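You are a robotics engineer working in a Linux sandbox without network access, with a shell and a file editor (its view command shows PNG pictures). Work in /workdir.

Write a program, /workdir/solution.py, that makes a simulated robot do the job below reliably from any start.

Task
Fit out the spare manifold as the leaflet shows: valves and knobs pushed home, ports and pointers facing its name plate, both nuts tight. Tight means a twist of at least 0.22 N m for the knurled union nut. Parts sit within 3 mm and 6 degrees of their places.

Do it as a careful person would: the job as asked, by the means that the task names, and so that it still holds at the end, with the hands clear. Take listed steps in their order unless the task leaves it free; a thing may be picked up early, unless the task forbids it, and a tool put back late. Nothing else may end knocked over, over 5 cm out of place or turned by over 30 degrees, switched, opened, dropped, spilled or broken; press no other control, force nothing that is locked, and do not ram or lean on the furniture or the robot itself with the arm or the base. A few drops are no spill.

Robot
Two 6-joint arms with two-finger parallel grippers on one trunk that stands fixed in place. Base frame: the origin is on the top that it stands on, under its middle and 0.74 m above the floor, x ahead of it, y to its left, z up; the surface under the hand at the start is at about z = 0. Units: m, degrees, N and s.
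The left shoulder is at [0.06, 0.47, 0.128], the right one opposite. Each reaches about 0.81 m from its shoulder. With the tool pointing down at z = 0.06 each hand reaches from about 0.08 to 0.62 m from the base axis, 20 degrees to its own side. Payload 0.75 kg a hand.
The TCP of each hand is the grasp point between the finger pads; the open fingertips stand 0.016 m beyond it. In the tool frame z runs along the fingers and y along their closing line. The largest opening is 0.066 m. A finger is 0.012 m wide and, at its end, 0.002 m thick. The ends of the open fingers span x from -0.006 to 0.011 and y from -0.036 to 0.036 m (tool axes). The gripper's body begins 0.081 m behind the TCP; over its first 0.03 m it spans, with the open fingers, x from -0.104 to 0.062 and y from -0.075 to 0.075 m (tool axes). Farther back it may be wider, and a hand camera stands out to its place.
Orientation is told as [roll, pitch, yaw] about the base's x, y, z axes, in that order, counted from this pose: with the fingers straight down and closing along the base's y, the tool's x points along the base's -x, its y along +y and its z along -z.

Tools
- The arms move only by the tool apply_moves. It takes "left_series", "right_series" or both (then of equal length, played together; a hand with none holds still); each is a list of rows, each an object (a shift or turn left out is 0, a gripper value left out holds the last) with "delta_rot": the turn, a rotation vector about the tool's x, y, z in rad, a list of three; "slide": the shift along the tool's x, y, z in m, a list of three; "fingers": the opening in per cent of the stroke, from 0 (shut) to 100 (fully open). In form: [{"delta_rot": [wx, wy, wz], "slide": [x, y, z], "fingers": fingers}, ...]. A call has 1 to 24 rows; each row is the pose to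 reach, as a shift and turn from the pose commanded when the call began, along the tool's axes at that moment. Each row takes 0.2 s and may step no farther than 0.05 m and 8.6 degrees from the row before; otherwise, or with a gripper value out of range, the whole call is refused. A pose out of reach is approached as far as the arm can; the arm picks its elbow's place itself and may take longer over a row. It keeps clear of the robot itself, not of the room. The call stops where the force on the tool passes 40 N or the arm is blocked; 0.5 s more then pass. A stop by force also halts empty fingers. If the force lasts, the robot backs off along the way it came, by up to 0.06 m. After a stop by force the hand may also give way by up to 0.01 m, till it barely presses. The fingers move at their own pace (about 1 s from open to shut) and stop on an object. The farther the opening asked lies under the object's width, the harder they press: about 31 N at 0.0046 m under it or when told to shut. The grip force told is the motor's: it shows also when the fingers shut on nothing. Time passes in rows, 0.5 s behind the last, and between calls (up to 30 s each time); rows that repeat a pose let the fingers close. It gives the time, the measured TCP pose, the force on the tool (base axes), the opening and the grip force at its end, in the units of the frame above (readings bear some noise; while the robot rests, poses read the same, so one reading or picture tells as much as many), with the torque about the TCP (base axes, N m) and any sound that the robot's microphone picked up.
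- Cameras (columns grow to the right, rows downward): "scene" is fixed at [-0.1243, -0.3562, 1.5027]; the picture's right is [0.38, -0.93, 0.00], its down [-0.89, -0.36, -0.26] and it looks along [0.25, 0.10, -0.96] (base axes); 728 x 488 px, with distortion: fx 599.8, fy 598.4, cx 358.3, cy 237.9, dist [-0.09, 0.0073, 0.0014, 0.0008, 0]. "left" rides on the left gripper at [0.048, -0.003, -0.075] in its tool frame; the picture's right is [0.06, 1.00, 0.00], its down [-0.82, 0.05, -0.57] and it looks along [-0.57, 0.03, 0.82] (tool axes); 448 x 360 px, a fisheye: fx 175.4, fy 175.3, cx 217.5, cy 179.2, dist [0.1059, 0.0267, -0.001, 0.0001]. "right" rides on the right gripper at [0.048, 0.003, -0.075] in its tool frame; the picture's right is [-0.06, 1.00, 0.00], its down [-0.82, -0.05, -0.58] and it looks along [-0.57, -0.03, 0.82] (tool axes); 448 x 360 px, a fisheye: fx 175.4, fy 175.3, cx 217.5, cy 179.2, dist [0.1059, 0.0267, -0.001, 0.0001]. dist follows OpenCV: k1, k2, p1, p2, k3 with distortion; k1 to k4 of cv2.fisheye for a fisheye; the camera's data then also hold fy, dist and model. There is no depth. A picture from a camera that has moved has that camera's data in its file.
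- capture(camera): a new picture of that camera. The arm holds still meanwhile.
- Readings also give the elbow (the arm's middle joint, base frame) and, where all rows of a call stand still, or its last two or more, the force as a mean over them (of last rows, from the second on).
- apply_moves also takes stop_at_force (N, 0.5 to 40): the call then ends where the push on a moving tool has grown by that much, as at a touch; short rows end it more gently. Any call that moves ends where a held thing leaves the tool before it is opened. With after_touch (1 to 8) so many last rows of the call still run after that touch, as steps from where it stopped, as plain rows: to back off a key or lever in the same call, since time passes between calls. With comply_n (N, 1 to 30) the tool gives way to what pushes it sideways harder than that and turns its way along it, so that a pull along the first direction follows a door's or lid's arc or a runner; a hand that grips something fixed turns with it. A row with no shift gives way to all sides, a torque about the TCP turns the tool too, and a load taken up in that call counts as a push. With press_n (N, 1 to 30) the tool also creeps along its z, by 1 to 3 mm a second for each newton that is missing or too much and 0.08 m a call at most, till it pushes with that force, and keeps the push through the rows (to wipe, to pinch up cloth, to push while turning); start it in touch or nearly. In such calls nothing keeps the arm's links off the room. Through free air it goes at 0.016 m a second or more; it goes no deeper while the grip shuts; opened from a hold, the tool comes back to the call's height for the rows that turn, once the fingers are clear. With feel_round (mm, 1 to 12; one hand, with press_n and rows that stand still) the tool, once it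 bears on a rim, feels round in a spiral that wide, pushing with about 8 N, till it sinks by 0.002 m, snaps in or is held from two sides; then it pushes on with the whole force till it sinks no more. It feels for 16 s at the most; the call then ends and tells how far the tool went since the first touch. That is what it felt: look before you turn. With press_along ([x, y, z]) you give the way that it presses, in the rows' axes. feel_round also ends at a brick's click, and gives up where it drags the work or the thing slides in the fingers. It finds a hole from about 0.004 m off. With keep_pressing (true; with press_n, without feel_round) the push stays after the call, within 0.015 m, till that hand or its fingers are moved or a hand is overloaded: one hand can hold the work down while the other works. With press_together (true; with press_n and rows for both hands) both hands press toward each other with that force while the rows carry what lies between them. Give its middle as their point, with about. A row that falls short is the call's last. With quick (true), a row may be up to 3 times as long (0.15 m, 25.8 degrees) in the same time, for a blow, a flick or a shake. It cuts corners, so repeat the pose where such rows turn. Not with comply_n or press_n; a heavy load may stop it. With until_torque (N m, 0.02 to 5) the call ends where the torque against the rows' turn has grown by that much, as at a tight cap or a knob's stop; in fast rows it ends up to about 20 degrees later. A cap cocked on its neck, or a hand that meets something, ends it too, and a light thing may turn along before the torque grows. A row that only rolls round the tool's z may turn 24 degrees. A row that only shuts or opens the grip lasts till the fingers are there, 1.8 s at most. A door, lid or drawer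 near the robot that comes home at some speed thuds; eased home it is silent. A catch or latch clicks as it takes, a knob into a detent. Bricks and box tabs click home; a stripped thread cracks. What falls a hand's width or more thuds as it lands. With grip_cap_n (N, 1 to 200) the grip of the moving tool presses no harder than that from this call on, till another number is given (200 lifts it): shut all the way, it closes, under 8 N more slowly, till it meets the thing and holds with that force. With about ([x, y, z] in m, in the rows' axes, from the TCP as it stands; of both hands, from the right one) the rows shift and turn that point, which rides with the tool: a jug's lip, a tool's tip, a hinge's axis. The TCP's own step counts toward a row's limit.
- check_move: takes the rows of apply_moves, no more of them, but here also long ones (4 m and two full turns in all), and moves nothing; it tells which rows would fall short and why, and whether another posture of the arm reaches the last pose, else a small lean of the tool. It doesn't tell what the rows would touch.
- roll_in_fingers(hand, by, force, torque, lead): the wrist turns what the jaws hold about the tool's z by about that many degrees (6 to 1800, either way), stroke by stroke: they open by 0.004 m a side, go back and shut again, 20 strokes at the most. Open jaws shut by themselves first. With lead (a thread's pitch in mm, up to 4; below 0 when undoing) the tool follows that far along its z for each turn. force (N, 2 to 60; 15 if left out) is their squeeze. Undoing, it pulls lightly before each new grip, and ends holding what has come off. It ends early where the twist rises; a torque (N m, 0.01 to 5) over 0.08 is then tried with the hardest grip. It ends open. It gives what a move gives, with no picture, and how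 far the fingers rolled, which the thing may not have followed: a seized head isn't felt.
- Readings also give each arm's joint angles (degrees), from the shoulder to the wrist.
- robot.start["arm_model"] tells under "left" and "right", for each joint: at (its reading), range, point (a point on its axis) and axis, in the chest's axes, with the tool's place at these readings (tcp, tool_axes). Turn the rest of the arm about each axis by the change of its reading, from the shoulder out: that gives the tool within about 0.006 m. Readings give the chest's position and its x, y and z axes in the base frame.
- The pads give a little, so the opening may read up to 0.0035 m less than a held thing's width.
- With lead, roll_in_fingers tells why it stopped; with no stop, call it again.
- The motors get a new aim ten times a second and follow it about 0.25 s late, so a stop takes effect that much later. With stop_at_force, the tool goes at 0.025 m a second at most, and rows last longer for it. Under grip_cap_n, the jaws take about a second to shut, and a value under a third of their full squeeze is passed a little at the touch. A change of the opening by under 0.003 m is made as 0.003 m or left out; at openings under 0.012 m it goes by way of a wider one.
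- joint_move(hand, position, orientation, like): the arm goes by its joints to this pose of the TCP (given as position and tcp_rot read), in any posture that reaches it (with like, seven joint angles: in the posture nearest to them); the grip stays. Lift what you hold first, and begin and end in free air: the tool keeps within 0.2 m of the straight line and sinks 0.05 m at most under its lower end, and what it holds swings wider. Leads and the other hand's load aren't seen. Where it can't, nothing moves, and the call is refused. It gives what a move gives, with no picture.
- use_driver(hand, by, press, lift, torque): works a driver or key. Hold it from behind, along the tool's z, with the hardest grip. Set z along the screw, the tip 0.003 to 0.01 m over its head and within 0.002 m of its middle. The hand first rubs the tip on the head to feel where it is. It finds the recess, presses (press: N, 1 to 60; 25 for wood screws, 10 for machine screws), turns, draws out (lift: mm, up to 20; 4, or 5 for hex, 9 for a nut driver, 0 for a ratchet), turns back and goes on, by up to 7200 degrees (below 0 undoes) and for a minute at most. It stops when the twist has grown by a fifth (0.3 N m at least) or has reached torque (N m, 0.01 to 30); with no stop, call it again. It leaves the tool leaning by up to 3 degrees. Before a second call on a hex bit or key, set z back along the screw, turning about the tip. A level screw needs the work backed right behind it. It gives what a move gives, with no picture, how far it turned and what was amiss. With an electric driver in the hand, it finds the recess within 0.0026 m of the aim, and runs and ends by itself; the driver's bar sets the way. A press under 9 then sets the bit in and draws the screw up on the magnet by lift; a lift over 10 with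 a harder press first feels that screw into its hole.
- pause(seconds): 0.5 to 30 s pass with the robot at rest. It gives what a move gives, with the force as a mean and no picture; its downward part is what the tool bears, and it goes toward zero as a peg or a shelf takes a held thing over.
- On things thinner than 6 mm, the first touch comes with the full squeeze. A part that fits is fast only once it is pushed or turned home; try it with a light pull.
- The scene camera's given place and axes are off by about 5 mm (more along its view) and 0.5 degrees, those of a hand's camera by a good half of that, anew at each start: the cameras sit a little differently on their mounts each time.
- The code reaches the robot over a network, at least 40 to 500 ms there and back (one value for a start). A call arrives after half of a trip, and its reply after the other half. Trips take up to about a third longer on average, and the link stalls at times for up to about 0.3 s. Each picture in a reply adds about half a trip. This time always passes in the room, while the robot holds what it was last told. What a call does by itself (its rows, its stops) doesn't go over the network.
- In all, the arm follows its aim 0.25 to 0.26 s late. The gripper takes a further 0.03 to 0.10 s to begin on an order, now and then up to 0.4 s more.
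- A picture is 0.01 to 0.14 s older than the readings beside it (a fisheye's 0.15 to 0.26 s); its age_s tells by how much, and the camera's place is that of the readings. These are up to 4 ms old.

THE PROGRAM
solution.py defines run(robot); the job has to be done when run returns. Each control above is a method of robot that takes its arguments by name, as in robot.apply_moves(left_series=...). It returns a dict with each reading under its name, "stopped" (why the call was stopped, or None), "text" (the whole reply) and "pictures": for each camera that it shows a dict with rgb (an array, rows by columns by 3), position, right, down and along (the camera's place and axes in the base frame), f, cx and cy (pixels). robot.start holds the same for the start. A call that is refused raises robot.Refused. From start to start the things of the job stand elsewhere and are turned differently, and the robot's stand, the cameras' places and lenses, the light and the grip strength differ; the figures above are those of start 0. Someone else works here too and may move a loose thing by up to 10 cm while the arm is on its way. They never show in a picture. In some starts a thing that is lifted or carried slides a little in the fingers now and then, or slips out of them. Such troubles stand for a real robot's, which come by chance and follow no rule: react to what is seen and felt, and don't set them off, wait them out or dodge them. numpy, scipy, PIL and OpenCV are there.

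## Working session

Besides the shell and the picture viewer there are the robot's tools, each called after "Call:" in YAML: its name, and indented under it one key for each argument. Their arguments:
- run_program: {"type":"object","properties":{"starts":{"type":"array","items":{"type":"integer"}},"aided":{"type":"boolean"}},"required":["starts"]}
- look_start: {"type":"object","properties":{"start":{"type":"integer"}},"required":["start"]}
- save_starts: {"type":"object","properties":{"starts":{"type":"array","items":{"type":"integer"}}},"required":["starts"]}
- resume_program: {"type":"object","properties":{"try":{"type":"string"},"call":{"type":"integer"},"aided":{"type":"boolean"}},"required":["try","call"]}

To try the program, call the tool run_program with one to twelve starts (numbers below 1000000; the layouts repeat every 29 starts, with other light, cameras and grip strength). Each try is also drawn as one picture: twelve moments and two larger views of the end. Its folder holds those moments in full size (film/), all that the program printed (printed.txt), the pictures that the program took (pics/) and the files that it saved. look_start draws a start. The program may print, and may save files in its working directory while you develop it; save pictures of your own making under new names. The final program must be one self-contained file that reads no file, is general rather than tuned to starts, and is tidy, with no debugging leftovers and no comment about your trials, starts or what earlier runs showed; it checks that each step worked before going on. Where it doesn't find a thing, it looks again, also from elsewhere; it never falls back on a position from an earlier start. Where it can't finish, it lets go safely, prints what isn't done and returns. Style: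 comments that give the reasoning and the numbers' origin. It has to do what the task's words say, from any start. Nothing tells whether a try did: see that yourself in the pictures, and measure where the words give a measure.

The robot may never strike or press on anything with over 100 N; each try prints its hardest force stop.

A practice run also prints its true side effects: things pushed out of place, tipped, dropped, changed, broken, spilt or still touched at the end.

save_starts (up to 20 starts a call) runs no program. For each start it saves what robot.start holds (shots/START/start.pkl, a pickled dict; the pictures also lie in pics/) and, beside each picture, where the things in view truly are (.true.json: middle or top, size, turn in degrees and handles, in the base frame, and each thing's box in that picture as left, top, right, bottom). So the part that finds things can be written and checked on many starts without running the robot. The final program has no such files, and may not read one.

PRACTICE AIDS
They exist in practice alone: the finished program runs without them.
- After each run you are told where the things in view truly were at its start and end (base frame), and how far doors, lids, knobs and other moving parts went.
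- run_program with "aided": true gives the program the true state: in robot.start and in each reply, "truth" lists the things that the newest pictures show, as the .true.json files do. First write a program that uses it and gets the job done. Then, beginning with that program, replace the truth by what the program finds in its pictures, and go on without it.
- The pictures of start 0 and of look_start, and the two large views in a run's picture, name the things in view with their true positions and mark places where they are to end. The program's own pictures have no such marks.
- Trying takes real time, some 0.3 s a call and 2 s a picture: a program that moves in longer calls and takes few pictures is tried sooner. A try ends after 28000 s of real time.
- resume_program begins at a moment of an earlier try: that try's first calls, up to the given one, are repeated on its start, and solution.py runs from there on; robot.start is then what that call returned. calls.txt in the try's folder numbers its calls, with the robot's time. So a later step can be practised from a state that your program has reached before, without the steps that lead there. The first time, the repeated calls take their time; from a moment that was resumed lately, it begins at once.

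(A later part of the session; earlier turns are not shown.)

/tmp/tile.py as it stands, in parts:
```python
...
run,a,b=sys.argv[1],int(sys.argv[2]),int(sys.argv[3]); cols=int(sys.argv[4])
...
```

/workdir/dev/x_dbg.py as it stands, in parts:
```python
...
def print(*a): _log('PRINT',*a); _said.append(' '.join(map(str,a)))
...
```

```bash
cd /workdir; cat src/j_hand.py
```

```text
# ---------------------------------------------------------------------------------------------
# Handling a part: taking it, seeing how it sits in the fingers, and setting it down.
# ---------------------------------------------------------------------------------------------

HOVER = 14 * MM                                # a carried part stops this far above its first touch
# Where a part catches on a rim, it is tried again so far off (mm): along the line of sight, on which its place is least sure, and across.
OFFSETS = [(0, 0), (0, 0), (1.5, 0), (-1.5, 0), (0, 1.5), (0, -1.5), (3, 0), (-3, 0)]


def lose(room, part):
    """The part isn't where it was thought to be: look for it round there."""
    room.forget(part)
    room.searches = 0
    search_near(room, part.middle)
    raise Trouble(f'a {part.kind} was not where it had been seen')


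def review(room, view, part):
    """Someone may have moved a part: see that those round this one are still there."""
    for other in room.parts:
        if other is not part and norm(other.middle - part.middle) < 0.15 and has_gone([view], other, room.things(other)):
            lose(room, other)


def inspect(room, part, unlike=()):
    """Look at a loose part closely, and take over how it really lies. It gets a second look
    from another side if it shows poorly, has given trouble, or is a nut that doesn't seem to stand upright."""
    view = room.look_at(part.middle, 0.17, unlike=unlike, slant=25 * DEG)
    if view is None:
        return []
    views, others = [view, *unlike], room.things(part)
    seen = recognise(views, [], others, part)
    if (sureness(seen) < 1 or part.troubles or part.kind == 'nut' and seen.pose[2, 2] < 0.9) and not unlike:
        return inspect(room, part, views)
    if sureness(seen) < 0.7:
        lose(room, part)
    part.pose = bedded(seen, view.eye, others) if on_bench(seen) else seen.pose
    review(room, view, part)
    return views


def opening_for(arm, tool, width, things):
    """The widest opening round a part of that width that leaves the fingers as much room as a narrow one."""
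    openings = width + np.linspace(WIDE, NARROW, 5)
    q = arm.solve(tool @ shift(z=-np.array([0.004, 0.015, 0.03])))
    spare = np.array([arm.room_at(q, opening, things).min() for opening in openings])
    return openings[np.argmax(spare >= min(spare[-1], 5 * MM) - 0.2 * MM)]


def close_in(arm, tool, back):
    """From so far back along its z, bring the tool to that pose; where something is in the way, back out."""
    arm.settle(tool @ shift(z=-back), 2.5 * MM, 2)
    arm.settle(tool, 1.5 * MM, 3, pace=8 * MM)
    if arm.miss(tool) > 3.5 * MM:
        arm.adrift = True
        arm.line(tool @ shift(z=-BACK))
        raise Trouble('the fingers met something')


def let_go(arm, opening):
    arm.grip(opening)
    arm.line(arm.tool @ shift(z=-BACK), pace=12 * MM, rest=1)


def holds_well(arm, kind, grasp):
    """The pads give by up to 3.5 mm, so a part that reads narrower has tipped between them.
    As much again is allowed for a valve's rubber and a knob's bevel."""
    return -(3.5 if is_round(kind) else 7) * MM < arm.width - grasp['width'] < 4 * MM


def take(room, arm, part, grasp, views):
    """Grip the part and lift it. The last look, along the fingers, leaves little of the arm's errors between hand and part."""
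    others, tool = room.things(part), part.pose @ grasp['pose']
    part.failed.append(tool[:3, :3])           # till it has worked
    opening = opening_for(arm, tool, grasp['width'], others)
    room.travel(arm, arm.solve(tool @ shift(z=-BACK)), opening, rest=1)
    view = room.look(arm)
    # A sight from above tells height and tilt poorly, so those are mostly kept.
    seen = refit([view], refit([view, *views], part, others, (2, 2, 0.7), (2, 2, 5)), others, (1.5, 1.5, 0.4), (1, 1, 2))
    if sureness(seen) < 0.6:
        lose(room, part)
    part.pose, tool = seen.pose, seen.pose @ grasp['pose']
    if arm.room_at(arm.solve(tool), opening, others) < 0.5 * MM:      # keep the fingertips off what it lies on
        tool = tool @ shift(z=-1.5 * MM)
    close_in(arm, tool, 0.032)
    arm.grip(0)
    if not holds_well(arm, part.kind, grasp):
        let_go(arm, max(opening, arm.width + NARROW))
        raise Trouble(f'the fingers did not close on the {part.kind} as planned')
    in_hand = inv(arm.tool) @ part.pose
    stopped = arm.line(shift(z=LIFT) @ arm.tool, pace=10 * MM, rest=1)
    if stopped and 'left the tool' not in stopped:
        let_go(arm, opening)
        raise Trouble(f'the {part.kind} is held fast')
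    room.parts.remove(part)
    arm.load, arm.grasp, part.pose, part.failed = part, grasp, in_hand, []
    measure_load(room, arm, gain=0)            # this first sight, against the bare bench, is the best


def check_load(room, arm):
    if not holds_well(arm, arm.load.kind, arm.grasp):
        arm.grip(0)                            # empty fingers may still be on their way
    if arm.width < 2 * MM:
        room.fallen, arm.load, room.searches = arm.load.at(arm.tool @ arm.load.pose), None, 0
        raise Trouble(f'a {room.fallen.kind} slipped out of the fingers')


def present_grasp(arm):
    return grasp_table(inv(arm.load.pose)[None], arm.grasp['width'], arm.grasp['band'])


def measure_load(room, arm, gain=1.3):
    """See how the part sits in the fingers; tells whether that is known. A lit bevel or a thing
    behind may pass for its edge, so a new pose has to match better than the old one by that gain."""
    check_load(room, arm)
    view, load, things = room.look(arm), arm.load, room.things()
    # The pads centre the band and set the axis square to the closing line; it may slide and pivot between them.
    band = load.pose @ arm.grasp['band']
    middle, axis = band[:3, 3] * (1, 0, 1), unit(band[:3, 2] * (1, 0, 1))
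    pads = arm.tool @ pose(np.c_[np.cross(EY, axis), EY, axis], middle)
    guess = load.at(arm.tool @ pose(swing(band[:3, 2], axis) @ band[:3, :3], middle) @ inv(arm.grasp['band']))
    between_pads = inv(guess.pose) @ pads
    if load.kind == 'valve':                   # the grip flattens its rubber by up to 5 mm; the pads give by 0.9 mm
        share = min((arm.width + 0.9 * MM) / arm.grasp['width'], 1)
        guess.shape = Squashed(load.shape, between_pads[:3, 3], between_pads[:3, 1], share)
    # Only a knob's pointer shows its roll; a valve's port is mostly behind a finger.
    roll = 2 if load.kind == 'knob' else 0.2

    def fitted(start, prior, mm, degrees):
        stiffness = known_to((mm, 0.3, mm), (1.5, degrees, roll * degrees), inv(between_pads))
        return rated([view], fit([view], start, stiffness, (10, 6, 3, 2), things, prior.pose), things)

    def swung(degrees):
        prior = guess.at(pads @ pitch(degrees * DEG) @ inv(between_pads))
        starts = sweep([view], prior, pads, spread_of((5, 0.3, 5), (1, 15, 8 * roll)), things)
        return [fitted(start, prior, 6, 15) for start in starts[:3]]

    still, near, slid = fitted(guess, guess, 0.1, 0.1), fitted(guess, guess, 2, 3), swung(0)
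    if max(map(sureness, [near, *slid])) < (0.25 if load.kind == 'nipple' else 0.8):       # bare steel never shows well
        slid += [part for degrees in (-75, -50, -25, 25, 50, 75) for part in swung(degrees)]
    # A fit counts by the edge points that bear it out, less 2 % for each mm of slide that it stands for.
    seen = max([near, *slid], key=lambda part: part.quality * part.count
               / (1 + 0.05 * (part is not near) + 0.02 * norm(part.skin - guess.skin).mean() / MM))
    if sureness(seen) > max(0.7, gain * sureness(still)):
        load.pose = inv(arm.tool) @ seen.pose
        return True
    return sureness(near) > 0.15               # a part in its place scores 0.2 even against a background of its own shade


def hover(room, arm, goals):
    """Bring the held part over the best of the goals and see it there; gives that goal.
    If it sits so deep in the fingers that they would touch first, it may be let go 3 mm higher."""
    things, chosen = room.things(), None
    for _ in range(4):
        exact, higher = (goals.rate(arm, present_grasp(arm), things, up)[:, 0] for up in (0, 3 * MM))
        costs = np.minimum(exact, higher + 4)
        if np.isinf(costs.min(initial=np.inf)):
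            break
        if chosen is not None and np.isfinite(costs[chosen]):
            return goals.poses[chosen]
        chosen = costs.argmin()
        room.travel(arm, arm.solve(shift(z=goals.entry + HOVER) @ goals.poses[chosen] @ inv(arm.load.pose)), rest=1)
        measure_load(room, arm)
    raise Trouble(f'the {arm.load.kind} sits in the fingers so that it cannot be set down there')


def sink(arm, tool, entry):
    """Lower the tool towards that pose in short steps; gives how far above it the tool ends. It presses
    with about 0.7 N for each mm that it is held up, and some 8 N take a part over a chamfer."""
    aim = tool
    for height in np.append(np.arange(entry - 5 * MM, 2 * MM, -7 * MM), -0.5 * MM):
        if arm.line(shift(z=height) @ aim, pace=4 * MM) or arm.tool[2, 3] - tool[2, 3] > height + 8 * MM:
            break
        if height > 20 * MM:                   # while nothing guides a nut yet, the arm's sideways drift is taken out
            aim = shift(*0.6 * np.clip((tool - arm.tool)[:2, 3], -2 * MM, 2 * MM)) @ aim
    # A nut may catch on the port's rim, and a valve or knob at a ledge in its bore, 3 to 6 mm short. It is felt past that.
    for spiral in (3, 4):
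        if 3 * MM < arm.tool[2, 3] - tool[2, 3] < min(entry - 3 * MM, 12 * MM):
            arm.send([arm.aim] * 3, press_n=6, feel_round=spiral, press_along=(-arm.tool[2, :3]).tolist())
    return arm.tool[2, 3] - tool[2, 3]


def put(room, arm, goals):
    """Set the held part down at the best of the goals and let go; on the bench any touch will do."""
    part = arm.load
    for along, across in OFFSETS:
        goal = hover(room, arm, goals)
        if goals.entry:
            # Seen from any nearer, a red plug would merge with the red ring behind it.
            gap = HOVER if is_round(part.kind) else 5 * MM
            arm.settle(shift(z=goals.entry + gap) @ goal @ inv(part.pose), 1.2 * MM, 3, rest=1)
            if not (measure_load(room, arm) and holds_well(arm, part.kind, arm.grasp)):
                raise Trouble(f'the {part.kind} has tipped between the fingers')
        sight = yaw(heading((goal - arm.tool @ arm.mount)[:3, 3]))
        tool = shift(*apply(sight, (along * MM, across * MM, 0))) @ goal @ inv(part.pose)
        arm.settle(shift(z=goals.entry + 4 * MM) @ tool, 1.5 * MM, 2)
        if (short := sink(arm, tool, goals.entry)) < goals.play:
            break
        arm.line(shift(z=goals.entry + HOVER) @ tool, pace=8 * MM)
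    else:
        raise Trouble(f'the {part.kind} did not go down into its place')
    check_load(room, arm)
    opening = opening_for(arm, tool, arm.grasp['width'], room.things())
    arm.load, part.pose = None, shift(z=short) @ goal
    room.parts.append(part)
    let_go(arm, opening)
```

```bash
cd /workdir; cat dev/tile.py; ls runs/044_start417/pics | grep png | sed -n 1,400p | tr '\n' ' ' | sed 's/\.png//g; s/_left/L/g; s/_right/R/g; s/_scene/S/g' | cut -c1-1800
```

```text
import sys,glob,os,cv2,numpy as np
run,a,b=sys.argv[1],int(sys.argv[2]),int(sys.argv[3]); cols=int(sys.argv[4])
fs=sorted([f for f in glob.glob('/workdir/runs/%s/pics/*.png'%run) if a<=int(os.path.basename(f).split('_')[0])<=b and 'scene' not in f],key=lambda f:int(os.path.basename(f).split('_')[0]))[:24]
ims=[cv2.putText(cv2.imread(f),os.path.basename(f)[:-4],(3,14),0,.5,(0,0,255),1,cv2.LINE_AA) for f in fs]
while len(ims)%cols: ims.append(np.zeros_like(ims[0]))
cv2.imwrite('/tmp/a.png',np.vstack([np.hstack(ims[i:i+cols]) for i in range(0,len(ims),cols)]))
000L 000R 000S 004S 006L 009L 011L 015L 017L 021L 023L 025L 028L 030L 036R 039R 041R 046R 048R 051R 053R 055R 058R 060R 063R 065R 068R 070R 076R 079R 088L 091L 097L 1003R 1006R 1012R 1014R 101L 1029R 1031R 1037R 103L 1040R 1046R 1048R 1052R 1057R 1062R 1069R 1071R 1074R 1079R 1083R 1086R 108L 1097R 1099R 1100R 1102R 1105R 1108R 111L 113L 1156R 1158R 1161R 1164R 1169R 1172R 1175R 117R 1184R 1187R 1191L 1199L 1202L 1205L 1209R 1214R 1218R 1222R 122R 1232R 1237R 1240L 124R 1250L 1252L 1254L 1263L 1266L 1269R 1271R 1276R 1280R 1284R 128R 1291R 1294R 1296R 1303R 1305R 1307R 1314R 1317R 1320R 1322R 1327R 1330R 1332R 133R 1340R 1342R 1344R 1351R 1353R 1355R 135R 1361R 1364R 1367R 1370R 1375R 1379R 1381R 1389R 138R 1391R 1396L 1404L 1406L 1408L 1414L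 1417L 1419L 1422R 1427R 142L 1431R 1433R 1441R 1443R 1448L 1456L 1459L 1462L 1469R 1475R 1478R 147L 1481R 1489R 1491R 1493R 1498R 1501R 1503R 1505R 150L 1510R 1514R 1520R 1522R 1527R 1532R 1534R 153L 1540R 1543R 1545R 1552R 1555R 1559R 1563R 1564R 1567R 1568R 1572R 1573R 1576R 1579R 1582R 1583R 1585R 1586R 1589R 158L 1590R 1592R 160L 164L 166L 172L 176L 178L 183L 188L 190L 193L 202L 204L 207L 209L 213L 218L 221L 223L 240L 242L 253L 255L 267L 270L 281L 285L 300L 302L 318L 320L 334L 338L 339L 342L 345L 346L 349L 350L 352L 355L 357L 360L 363L 368L 370L 374L 386L 388L 399L 401L 413L 415L 421L 423L 434L 436L 447L 449L 461L 463L 468L 472L 478L 480L 485L 488L 490L 502L 505L 506L 509L 511L 513L 562L 564L 566L 568L 571L 577L 580L 585L 596L 600L 611L 615L 627L 630L 643L 645L 652L 654L 666L 670L 682L 686L 693L 697L 703L 705L 709R 715R 717R 721R 735R 737R 749R 751R 762R 764R 771R 773R 784R 786R 792R 794R 805R 808R 821R 825R 831R 833R 835R 840R 843R 845R 860R 863R 877R 879R 894R 897R 898R 901R 904R 905R 908R 909R 911R 915R 917R 919R 922R 927R 9
```

```bash
cd /workdir; python dev/tile.py 044_start417 202 320 4; python -c "
import cv2; im=cv2.imread('/tmp/a.png'); print(im.shape)"; sed -n 195,330p runs/044_start417/calls.txt | cut -c1-170 | head -5
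```

```text
(1800, 1792, 3)
195 331.1 s capture
196 332.0 s apply_moves
197 333.1 s apply_moves
198 334.1 s apply_moves
199 335.0 s apply_moves
```

View /tmp/a.png

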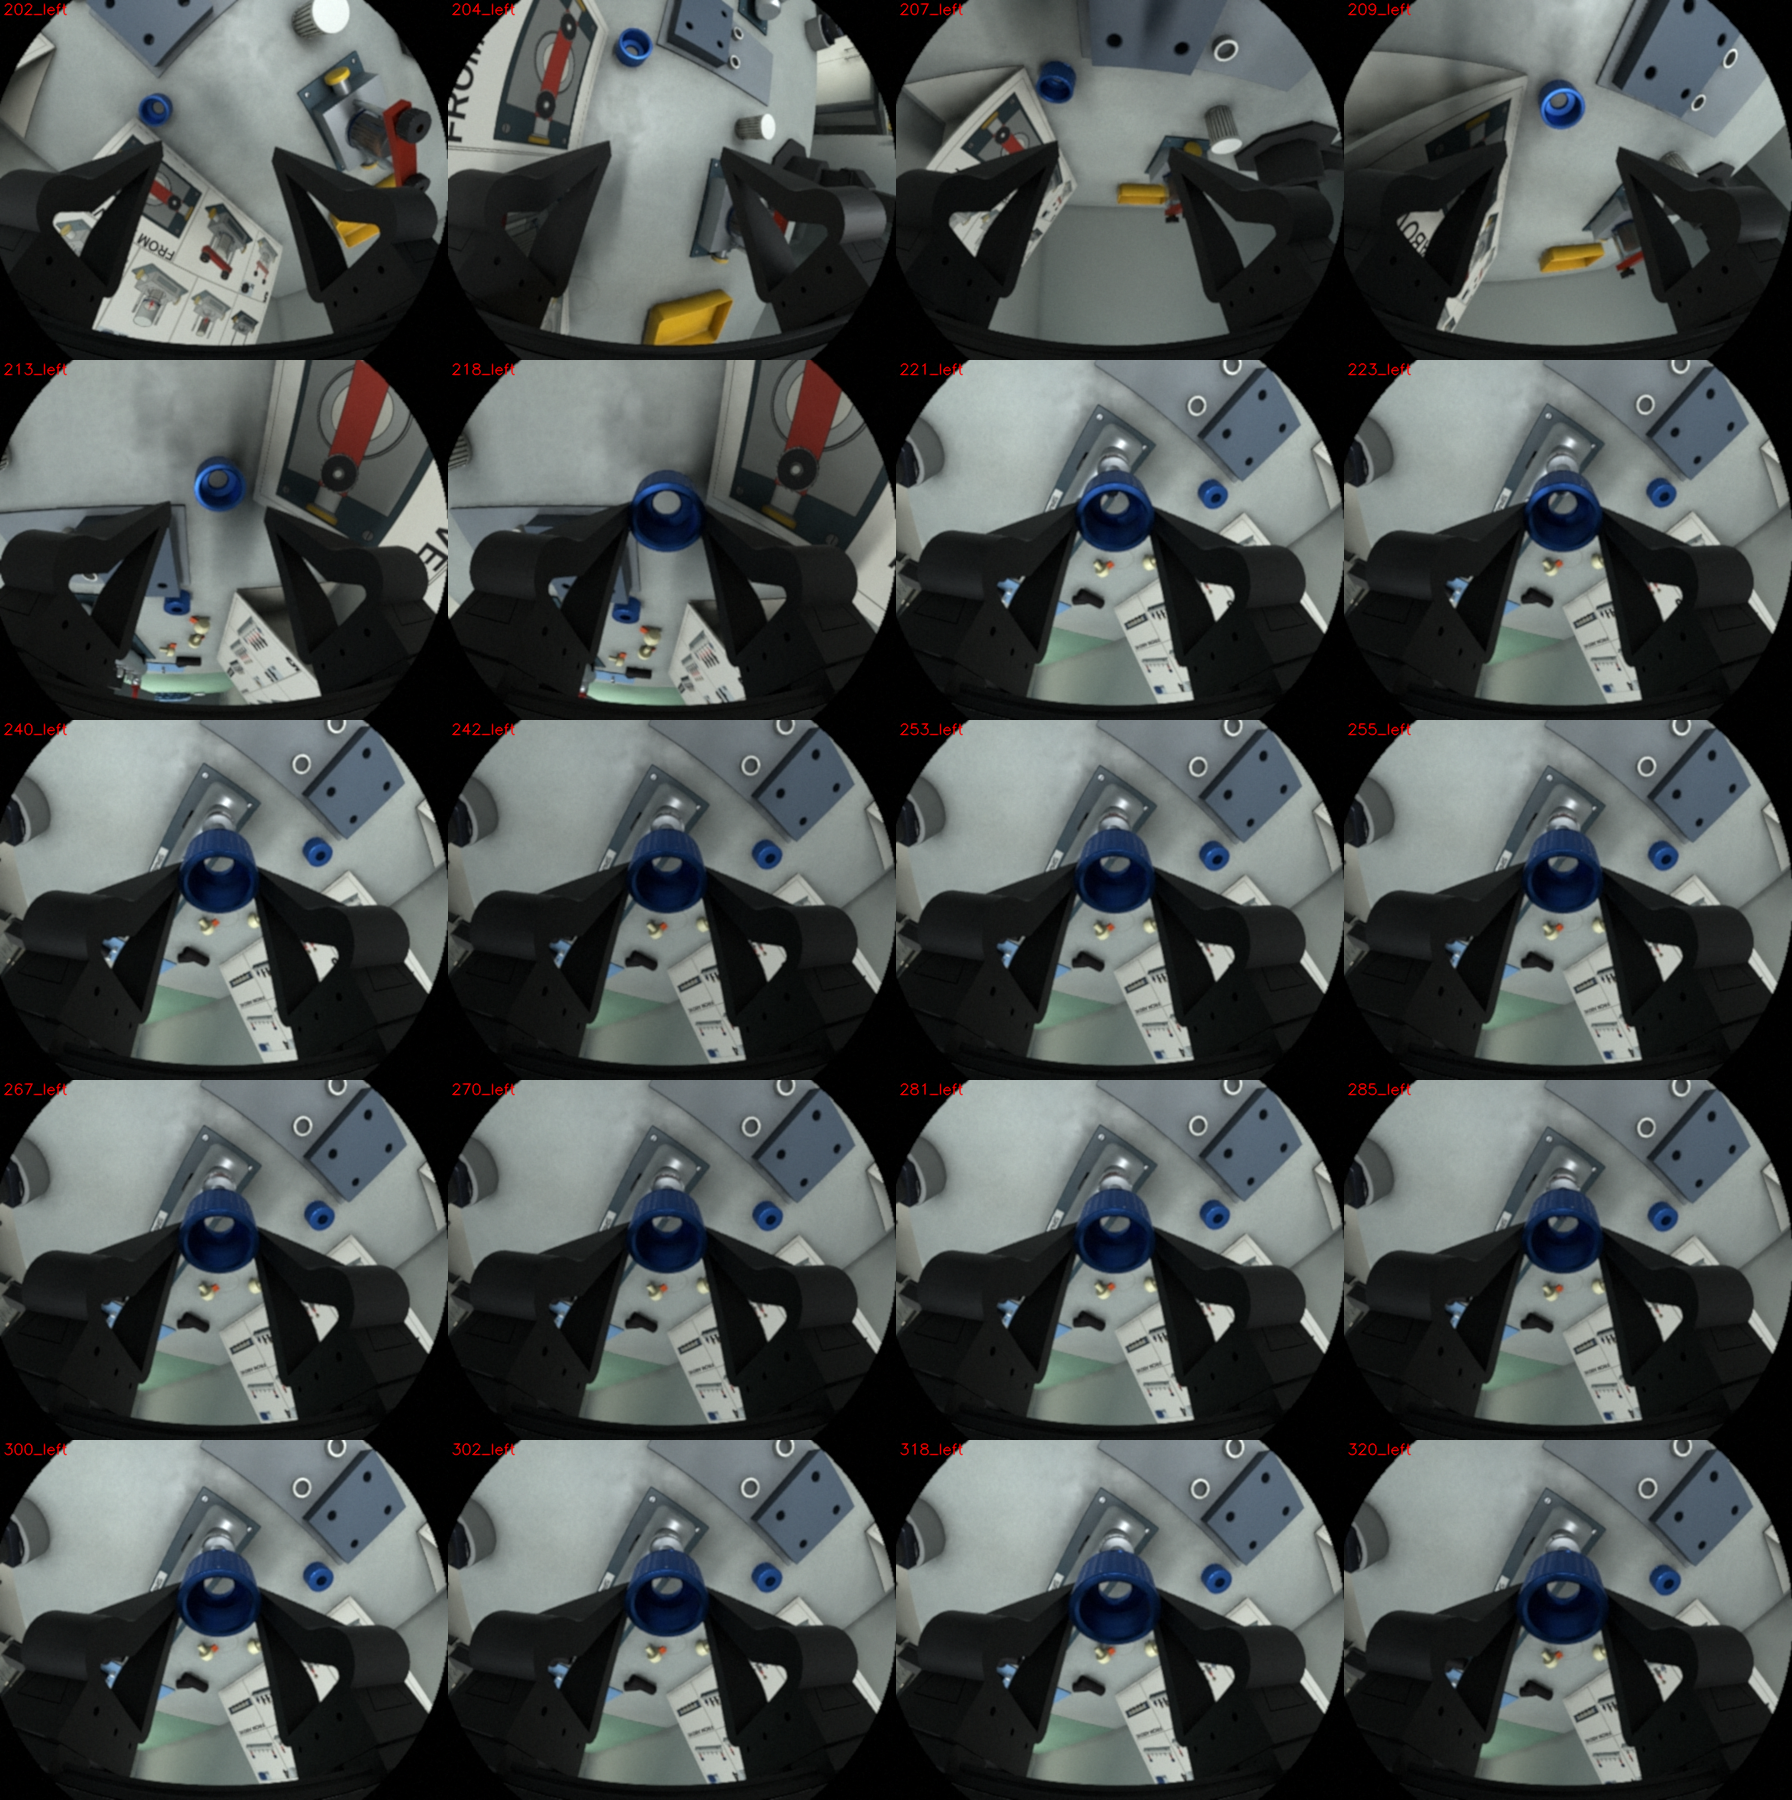

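```bash
cd /workdir; cat src/g_find.py; cat src/c_parts.py
```

```text
# ---------------------------------------------------------------------------------------------
# Finding loose parts: guesses from a map of the bench, then a fit of each guess to the pictures.
# ---------------------------------------------------------------------------------------------

COUNTS = {'valve': 4, 'nut': 2, 'knob': 4, 'plug': 1, 'ring': 2, 'nipple': 1}
SURE = {'valve': 0.5, 'nut': 0.42, 'knob': 0.33, 'plug': 0.48, 'ring': 0.42, 'nipple': 0.51}
CELL = 2 * MM                                  # of the map
LEVELS = (12 * MM, 40 * MM)                    # the middles of lying parts, and of standing or raised ones


def grounded(part):
    """The part's pose with its middle over the origin and its lowest point on the bench."""
    return shift(*-part.middle[:2], -apply(part.pose, part.shape.marks[:, :3])[:, 2].min()) @ part.pose


def resting(kind, tilt, roll):
    """An upright knob rests on its head, with its stem in a hole."""
    T = grounded(Thing(kind, SHAPES[kind], pitch(tilt * DEG) @ yaw(roll * DEG)))
    return shift(z=-STEM_LENGTH * MM * (kind == 'knob' and not tilt)) @ T


# The ways in which each part can rest: its axis' tilt and its roll about that axis, in degrees,
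# and what it costs to put it down so, since it might roll or topple.
RESTS = {kind: [(resting(kind, tilt, roll), cost) for tilt, roll, cost in ways] for kind, ways in {
    'ring': [(0, 0, 0)], 'plug': [(0, 0, 0), (101, 0, 1.5)], 'nipple': [(0, 0, 0), (101, 0, 1.5)],
    'nut': [(0, 0, 0), (90, 0, 3), (180, 0, np.inf)],
    'valve': [(90, 90, 0), (90, -90, 0), (0, 0, np.inf), (180, 0, np.inf)],
    'knob': [(90, 62, 0), (90, -62, 0), (90, 180, np.inf), (180, 0, np.inf), (0, 0, np.inf)]}.items()}


def is_round(kind):
    return kind not in ('valve', 'knob')


@functools.cache
def templates(kind):
    """For each rest and every 15 degrees: the pose, and for each paint a kernel that matches it on the map."""
    shape = SHAPES[kind]
    half = int(norm(shape.bounds[1]) / CELL) + 4
    cells = np.dstack([*np.mgrid[-half:half + 1, -half:half + 1] * CELL, np.zeros((2 * half + 1,) * 2)])
    made = []
    for rest, _ in RESTS[kind]:
        eye = apply(inv(rest), EZ)
        seen = shape.paints_seen(eye, unit(apply(inv(rest), cells.reshape(-1, 3)) - eye)).reshape(cells.shape[:2])
        kernels = {}
        for paint in set(seen[seen > STEEL]) or {STEEL}:
            inside = (seen == paint).astype(np.float32)
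            around = cv2.dilate(inside, cv2.getStructuringElement(cv2.MORPH_ELLIPSE, (9, 9)))
            around -= cv2.dilate(inside, np.ones((3, 3)))
            # The knob's small pointer shows less surely than its body.
            weight = 1 if kind != 'knob' else 0.35 if paint == RED else 0.65
            kernels[paint] = weight * (inside / inside.sum() - around / around.sum())
        for degrees in range(0, 1 if is_round(kind) and abs(rest[2, 2]) > 0.99 else 360, 15):
            M = cv2.getRotationMatrix2D((half, half), degrees, 1)
            made.append((yaw(degrees * DEG) @ rest, {paint: cv2.warpAffine(k, M, k.shape) for paint, k in kernels.items()}))
    return made


def open_to_level(view, level, things):
    """1 for the pixels whose rays come down to that level unhindered."""
    rows, columns = view.clear.shape
    uv = np.dstack(np.meshgrid(np.arange(1.5, columns, 4), np.arange(1.5, rows, 4)))
    rays = view.rays(uv.reshape(-1, 2))
    depths = first_hits([*things, *view.arms], view.eye, rays, 2 * MM)
    free = view.eye[2] + np.minimum(depths, 9) * rays[:, 2] < level
    return view.clear * cv2.resize(free.reshape(uv.shape[:2]).astype(np.uint8), (columns, rows), interpolation=cv2.INTER_NEAREST)


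def widened(mask, cells):
    return cv2.dilate(mask.astype(np.uint8), cv2.getStructuringElement(cv2.MORPH_ELLIPSE, (2 * cells + 1,) * 2)) > 0


def without_lines(layer):
    """The layer less all that runs straight for longer than a part (36 cells), as the edges of the bench and the leaflets do."""
    ends = np.round(18 * about(2, np.arange(0, 180, 10) * DEG)[:, :2, 0]).astype(int)
    rules = [cv2.line(np.zeros((37, 37), np.uint8), (18 - end).tolist(), (18 + end).tolist(), 1) for end in ends]
    thick = cv2.dilate(layer, np.ones((3, 3)))
    return np.maximum(layer - np.max([cv2.morphologyEx(thick, cv2.MORPH_OPEN, rule) for rule in rules], 0), 0)


class BenchMap:
    """The paints of several views, laid onto one level; the layer for steel holds fine contrast."""

    def __init__(self, views, low, high, level, things):
        x, y = np.meshgrid(*(np.arange(a, b, CELL) for a, b in zip(low, high)), indexing='ij')
        self.points = np.dstack([x, y, np.full(x.shape, level)]).astype(np.float32)
        self.paints, self.seen = np.zeros((5, *x.shape), np.float32), np.zeros(x.shape, np.float32)
        for view in views:
            sight = self.points - view.eye.astype(np.float32)
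            squares = np.einsum('ijk,ijk->ij', sight, sight)
            steep = np.nonzero((sight[..., 2] ** 2 > 0.3 * squares) & (sight @ view.pose[:3, 2] > 0))
            uv = view.project(self.points[steep])
            # Near and steep views count most; the latter show a tall thing where it stands.
            weight = sample(open_to_level(view, level, things), uv, cv2.INTER_NEAREST) * (sight[steep][:, 2] ** 2 / squares[steep]) ** 3
            weight *= (view.focal[0] / 500) ** 2 / squares[steep]
            gx, gy, gain = view.slopes()
            contrast = np.sqrt((gx * gx + gy * gy) @ np.full(3, 1 / 3, np.float32)) * gain
            steel = ramp(contrast, 3, 10) * cv2.erode(view.paints[STEEL], np.ones((5, 5)))
            for layer, image in zip(self.paints, (steel, *view.paints[1:])):
                layer[steep] += weight * sample(image, uv) / 255
            self.seen[steep] += weight
        self.paints /= self.seen + 0.01
        # The outlines of the known things have contrast too; the manifold's plate has lettering, and is dark itself.
        outlines = self.cells(np.vstack([apply(thing.pose, thing.shape.marks[:, :3]) for thing in things if thing.kind == 'board']
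                                        + [np.zeros((0, 3))]))
        plate = (abs(x) < 0.047) & (abs(y) < 0.198)
        self.paints[STEEL, widened(outlines, 3) | widened(self.seen < 0.01, 5) | widened(plate, 2)] = 0
        self.paints[STEEL] = without_lines(self.paints[STEEL])
        self.paints[DARK, plate] *= level > LEVELS[0]
        self.taken = np.zeros(x.shape, bool)
        for thing in things:
            if thing.kind in SHAPES:
                self.erase(thing)

    def cells(self, points):
        """A mask of the cells under these points."""
        edges = (np.arange(n + 1) * CELL + low - CELL / 2 for n, low in zip(self.seen.shape, self.points[0, 0]))
        return np.histogram2d(points[:, 0], points[:, 1], list(edges))[0] > 0

    def erase(self, part):
        covered = widened(self.cells(part.skin), 3)
        self.taken |= covered
        self.paints[STEEL, widened(covered, 3)] = 0
        for paint in set(part.shape.skin[:, 3].astype(int)):
            self.paints[paint, covered] = 0

    def guesses(self, kinds):
        """The places that look most like one of those parts, one by one; for each, a few unlike poses."""
        made = [(kind, *template) for kind in kinds for template in templates(kind)]
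        scores = [sum(cv2.filter2D(self.paints[paint], -1, kernel) for paint, kernel in kernels.items()).astype(np.float16)
                  for _, _, kernels in made]
        best = np.zeros(self.seen.shape, np.float32)
        for score in scores:
            np.maximum(best, score, out=best)
        while (best := best * ~self.taken).max() > 0.1:          # parts score from 0.15 on
            i, j = np.unravel_index(best.argmax(), best.shape)
            near = np.s_[max(i - 4, 0):i + 5, max(j - 4, 0):j + 5]
            found = []
            for k in np.argsort([-score[near].max() for score in scores]):
                kind, T = made[k][0], shift(*self.points[near].reshape(-1, 3)[scores[k][near].argmax(), :2]) @ made[k][1]
                axes, like = [2] if is_round(kind) else [0, 2], [guess.pose for guess in found if guess.kind == kind]
                # A standing part is always worth a try: seen from the side, it is smeared on the map.
                if (len(like) < 4 or abs(T[2, 2]) > 0.99 and is_round(kind)) and all(
                        angle_between(T[:3, axes].T, other[:3, axes].T).max() > 35 * DEG for other in like):
                    found.append(Thing(kind, SHAPES[kind], T))
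            yield found
            cv2.circle(best, (int(j), int(i)), 14 if 'valve' in kinds else 10, 0, -1)


def visible(view, part, others):
    """The share of the part that nothing hides from the view."""
    points = part.skin[::5]
    shown = view.shows(view.project(points)) & ((points - view.eye) @ view.pose[:3, 2] > 0)
    return np.mean(shown & ~hidden([*others, *view.arms], view.eye, points)) if shown.any() else 0.0


def sharpest(views, part, others, count=3):
    """The views that show the part largest and most of it."""
    sizes = [view.focal[0] / norm(part.middle - view.eye) for view in views]
    rated = [(size * visible(view, part, others) ** 2, view) for size, view in zip(sizes, views) if size > 350]
    rated.sort(key=lambda pair: -pair[0])
    return [view for rating, view in rated[:count] if rating > max(150, 0.4 * rated[0][0])]


def colour_match(view, part, others):
    """How well the paints in and round the part's outline agree with the picture (0 to 1)."""
    corners = view.project(part.skin)
    low, high = corners.min(0) - 5, corners.max(0) + 5
    step = max(1.0, (high - low).max() / 40)
    uv = np.dstack(np.meshgrid(*(np.arange(a, b, step) for a, b in zip(low, high))))
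    rays = view.rays(uv.reshape(-1, 2))
    seen = part.shape.paints_seen(apply(inv(part.pose), view.eye), rays @ part.pose[:3, :3]).reshape(uv.shape[:2])
    depths = first_hits([*others, *view.arms], view.eye, rays, MM).reshape(seen.shape)
    usable = view.shows(uv) & (depths > norm(part.middle - view.eye))
    # Beside the part, a paint may as well belong to a neighbour.
    beside = cv2.dilate((seen >= 0).astype(np.uint8), np.ones((7, 7))) > 0
    beside &= (seen >= 0) | (view.eye[2] + np.minimum(depths, 9) * rays[:, 2].reshape(seen.shape) < 0)
    agree, total = 0.0, 1e-6
    for paint in set(seen[seen > STEEL]) or {STEEL}:
        shown, meant = view.paint_at(paint, uv), seen == paint
        area = usable & (meant if paint == STEEL else beside)
        # A ring's steel middle is all that tells it from a plug's flange.
        bare = 1 - ramp(shown[area & (seen == STEEL) & ~meant].sum() / ((area & (seen == STEEL)).sum() + 1), 0.4, 0.9)
        agree, total = agree + bare * shown[area & meant].sum(), total + np.maximum(shown, meant)[area].sum()
    return agree / total


def rated(views, part, others):
    """The fitted part with its quality: how well both its edges and its paints match the views."""
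    part.quality = part.share * np.mean([colour_match(view, part, others) for view in views] or [0])
    return part


def refit(views, part, others, mm, degrees, reaches=(6, 3, 2)):
    """The part fitted to the views, from a pose that is known so well."""
    rolled = np.diag(spread_of(0, (0, 0, 15 * (part.kind == 'knob'))) ** 2)
    stiffness = np.linalg.inv(np.linalg.inv(loosely(part, mm, degrees)) + rolled)
    part = rated(views, fit(views, part, stiffness, reaches, others), others)
    if part.kind == 'ring' and part.pose[2, 2] < 0:            # both its sides are alike
        part.pose = part.pose @ pitch(np.pi)
    return part


def floors(part, things):
    """The heights of the bench, board or block under points all over the part."""
    heights = np.arange(0, 0.032, 0.5 * MM)
    solid = gaps(part.skin[::4, None] * (1, 1, 0) + heights[:, None] * EZ, [t for t in things if t.kind not in SHAPES]) < 0
    return np.where(solid[:, -1], 0, (solid * heights).max(1))


def at_rest(part, things):
    """The part in the nearest of its rests, on the bench or on the board or block that lies under most of it."""
    up = part.pose[2, :3]
    rests = np.array([rest for rest, _ in RESTS[part.kind]])
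    # A knob lies at any roll at which its pointer keeps off the bench.
    if is_round(part.kind) or part.kind == 'knob' and up[0] > -0.45:
        rests = rests @ yaw(heading(rests[:, 2]) - heading(up))
    rest = rests[np.argmax(rests[:, 2, :3] @ up)]
    rested = part.at(pose(part.pose[:3, :3] @ swing(rest[2, :3], up), rest[2, 3] * EZ))
    rested.pose[:2, 3] = (part.middle - rested.middle)[:2]
    rested.pose[2, 3] += np.median(floors(rested, things))
    return rested


def bedded(part, eye, things):
    """The part's pose, moved along the sight from that eye till it neither floats nor is sunk into what it lies on.
    A sight tells the distance to some 5 mm; more than 8 mm is no error, as with a knob's stem in a hole."""
    sunk, floats = floors(part, things).min() - part.skin[:, 2].min(), gaps(part.skin, things).min()
    rise, sight = sunk * (0 < sunk < 8 * MM) - floats * (0 < floats < 8 * MM), eye - part.middle
    return shift(*sight * rise / sight[2]) @ part.pose


def sureness(part):
    """1 for a fit that is just good enough to be trusted."""
    return part.quality / SURE[part.kind]


def shaken(views, guess, others):
    """Fits that begin well away from the guess."""
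    tries = sweep(views, guess, shift(*guess.middle), spread_of((7, 7, 3), 16), others, 2000) if views else []
    return [refit(views, part, others, 4, 10, (4, 3, 2)) for part in tries[:3]]


def recognise(views, guesses, others, earlier=None):
    """The best fit of the guesses, which all lie at one place, and of an earlier fit."""
    guesses = [at_rest(guess, others) for guess in guesses + [earlier] * bool(earlier)]
    views = sharpest(views, earlier or guesses[0], others)
    fitted = []

    def add_resting(part):
        fitted.append(refit(views, at_rest(part, others), others, (5, 5, 1), (2, 2, 12)))

    def add_leaning(part):
        """Only a part that touches something, or was put so, can be out of its rests; such a fit has to be clearly the better one."""
        if part is earlier or gaps(part.skin, others, bench=False).min() < 4 * MM:
            fitted.append(refit(views, part, others, 4, 10))
            fitted[-1].quality *= 0.95

    def best():
        return max(fitted, key=lambda part: sureness(part) * possible(part, others))

    for guess in guesses:
        add_resting(guess)
    for part in [best()] + [earlier] * bool(earlier):
        add_leaning(part)
    for guess in [None, *guesses, None]:
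        if 0.3 < sureness(best()) < 1.05:
            for part in shaken(views, guess or best(), others):
                add_resting(part)
                add_leaning(part)
    if best().kind == 'nut':                   # only the size of the hole tells its ends apart
        over = best().at(best().pose @ shift(z=2 * SHAPES['nut'].bounds[0][2]) @ pitch(np.pi))
        add_resting(over)
        add_leaning(over)
    return best()


def on_bench(part):
    """The middle of a valve that stands on the block is 68 mm up; that of a seated ring, 92 mm."""
    return part.middle[2] < 0.075


def has_gone(views, part, others):
    """Whether a part on the bench is missing from views that are near enough and would show it whole."""
    views = [view for view in views if norm(part.middle - view.eye) < 0.35 and visible(view, part, others) > 0.9]
    views = sharpest(views, part, others)
    return on_bench(part) and bool(views) and sureness(refit(views, part, others, 3, 5)) < 0.45


def possible(part, others):
    """Whether the part, as fitted, keeps out of the bench and the others; a knob's stem may stand in a hole."""
    if not on_bench(part):                     # on the manifold, unlike parts go into and over each other
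        return all(norm(other.middle - part.middle) > 0.02 for other in others if other.kind == part.kind)
    if gaps(part.middle, [other for other in others if other.kind in SHAPES], bench=False) < 0:
        return False
    solid = part.shape.skin[:, 2] >= 0 if part.kind == 'knob' else slice(None)
    depths = np.minimum(gaps(part.skin, others, bench=False), part.skin[:, 2] + 2 * MM)[solid]
    return np.mean(depths < -2 * MM) < 0.12
# ---------------------------------------------------------------------------------------------
# The things of the job, in mm, as measured in close pictures. The bench frame has its origin
# under the middle of the manifold, y along it to the left, and the name plate towards -x.
# ---------------------------------------------------------------------------------------------

PORT_Y, PORT_TOP = 162.1, 90.0
SPIGOT_YS, COLLAR_TOP = (96, 32, -32, -96), 65.7
VALVE_LENGTH, STEM_LENGTH, HEAD_HEIGHT = 78, 21, 17.9
SIDE_PORT = shift(z=38 * MM) @ pitch(63.1 * DEG)      # a valve's, in its own axes; it slants up towards +x


def make_manifold():
    s = Shape(1.5).box((-44.3, -195.3, 0), (44.3, 195.3, 5.2), DARK).rectangle((-41.3, -65.1), (-28.7, 65.1), 5.6)
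    s.lathe([(19.8, -187.5), (23.9, -182.4), (23.9, 182.4), (19.8, 187.5)], (0, 0, 38), about(0, -np.pi / 2))
    for side in (1, -1):
        s.box((-28, side * 129.2 - 8.2, 5.2), (28, side * 129.2 + 8.2, 35.5), DARK)
        at = (0, side * PORT_Y, 0)
        s.lathe([(13.7, 50), (13.7, 74.6), (14, 74.6), (14, PORT_TOP)], at).circle(9.2, PORT_TOP, at)
        s.circle(2.7, 5.2, (34, side * 183.2, 0)).circle(2.7, 5.2, (-34, side * 183.2, 0))     # screws
    for y in SPIGOT_YS:
        s.lathe([(10.55, 50), (10.55, COLLAR_TOP), (6.27, COLLAR_TOP), (6.27, 85.5), (4.2, 88.3)], (0, y, 0))
    return s


def make_parts():
    ring = Shape(0.7).lathe([(7, -6), (7.6, -5.4), (7.6, 5.4), (7, 6)]).circle(5.7, 6).circle(5.7, -6, normals=((0, -1),) * 2)
    ring.lathe([(9, -2.5), (11.6, -2), (13, -0.6), (13, 0.6), (11.6, 2), (9, 2.5)], paint=RED)
    plug = Shape(0.7).lathe([(13.5, 0), (13.5, 5.9), (6.95, 5.9), (6.95, 39), (6, 40)], paint=RED)
    nipple = Shape(0.7).lathe([(13.4, 0), (13.4, 5.9), (6.8, 5.9), (6.8, 29), (5.5, 40)]).circle(3.9, 40)     # its barbs don't show
    nut = Shape(0.7).lathe([(20, 0), (20, 24.3), (19.3, 25)], paint=BLUE).circle(8.2, 25, paint=BLUE)
    nut.circle(14.5, 0, normals=((0, -1),) * 2, paint=BLUE)
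    valve = Shape(1).lathe([(15, 0), (15, VALVE_LENGTH)], paint=DARK)
    valve.lathe([(14, 0), (14, 51.9)], SIDE_PORT[:3, 3] / MM, SIDE_PORT[:3, :3], DARK)
    knob = Shape(0.7).lathe([(3.8, -STEM_LENGTH), (4.8, -20), (4.8, 0), (14.55, 0), (14.55, 12.7), (10.1, HEAD_HEIGHT)], paint=CREAM)
    knob.box((10, -2.9, 1.5), (25.5, 2.9, 16.8), RED)                               # the pointer, towards +x
    return {'ring': ring, 'plug': plug, 'nipple': nipple, 'nut': nut, 'valve': valve, 'knob': knob}


def make_scenery():
    """What else stands on the bench, each with how far it is searched to either side from there (mm in x and y, degrees)."""
    fittings = Shape(2).box((-125, -62, 0), (125, 62, 6)).box((23, -54.5, 6), (114, 54.5, 28.5))
    for y in (30, -30):
        fittings.lathe([(12, 6), (12, 15)], (-6, y, 0))
    pins = Shape(2).box((-110, -80, 0), (110, 80, 6))
    for x, y in itertools.product((-72, 28), (36, -36)):
        pins.lathe([(6, 6), (6, 21.5)], (x, y, 0))
    trap = Shape(2).box((-50, -86, 0), (50, 86, 6), DARK).box((-12, -58, 103), (12, 58, 115)).bulk((-36, -78, 6), (36, 78, 45))
    trap.bulk((-30, -50, 45), (30, 50, 100))
    for y in (44, -44):
        trap.lathe([(15, 115), (15, 133)], (0, y, 0), paint=DARK)
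    # A leaflet's own z is its sheet's normal; the sheet leans back by 36 degrees over a stand.
    leaflet = Shape(3).rectangle((0, -210), (297, 210), 0).bulk((0, -210, -160), (327, 210, -0.5))
    leaning = pitch(-54 * DEG)
    return [(Thing('board', fittings, shift(0.055, 0.29)), (30, 40, 6)),
            (Thing('board', pins, shift(0.07, -0.32)), (90, 60, 15)),
            (Thing('cartridge', Shape(1.5).lathe([(20, 0), (20, 55)]), shift(0, 0.42)), (15, 30, 1)),
            (Thing('trap', trap, shift(0, 0.57)), (15, 30, 4)),
            (Thing('leaflet', leaflet, shift(0.235, -0.01) @ leaning), (0, 160, 2.5)),
            (Thing('leaflet', leaflet, shift(0.24, 0.57) @ leaning), (0, 60, 2.5))]


MANIFOLD, SHAPES = Thing('manifold', make_manifold(), np.eye(4)), make_parts()
```

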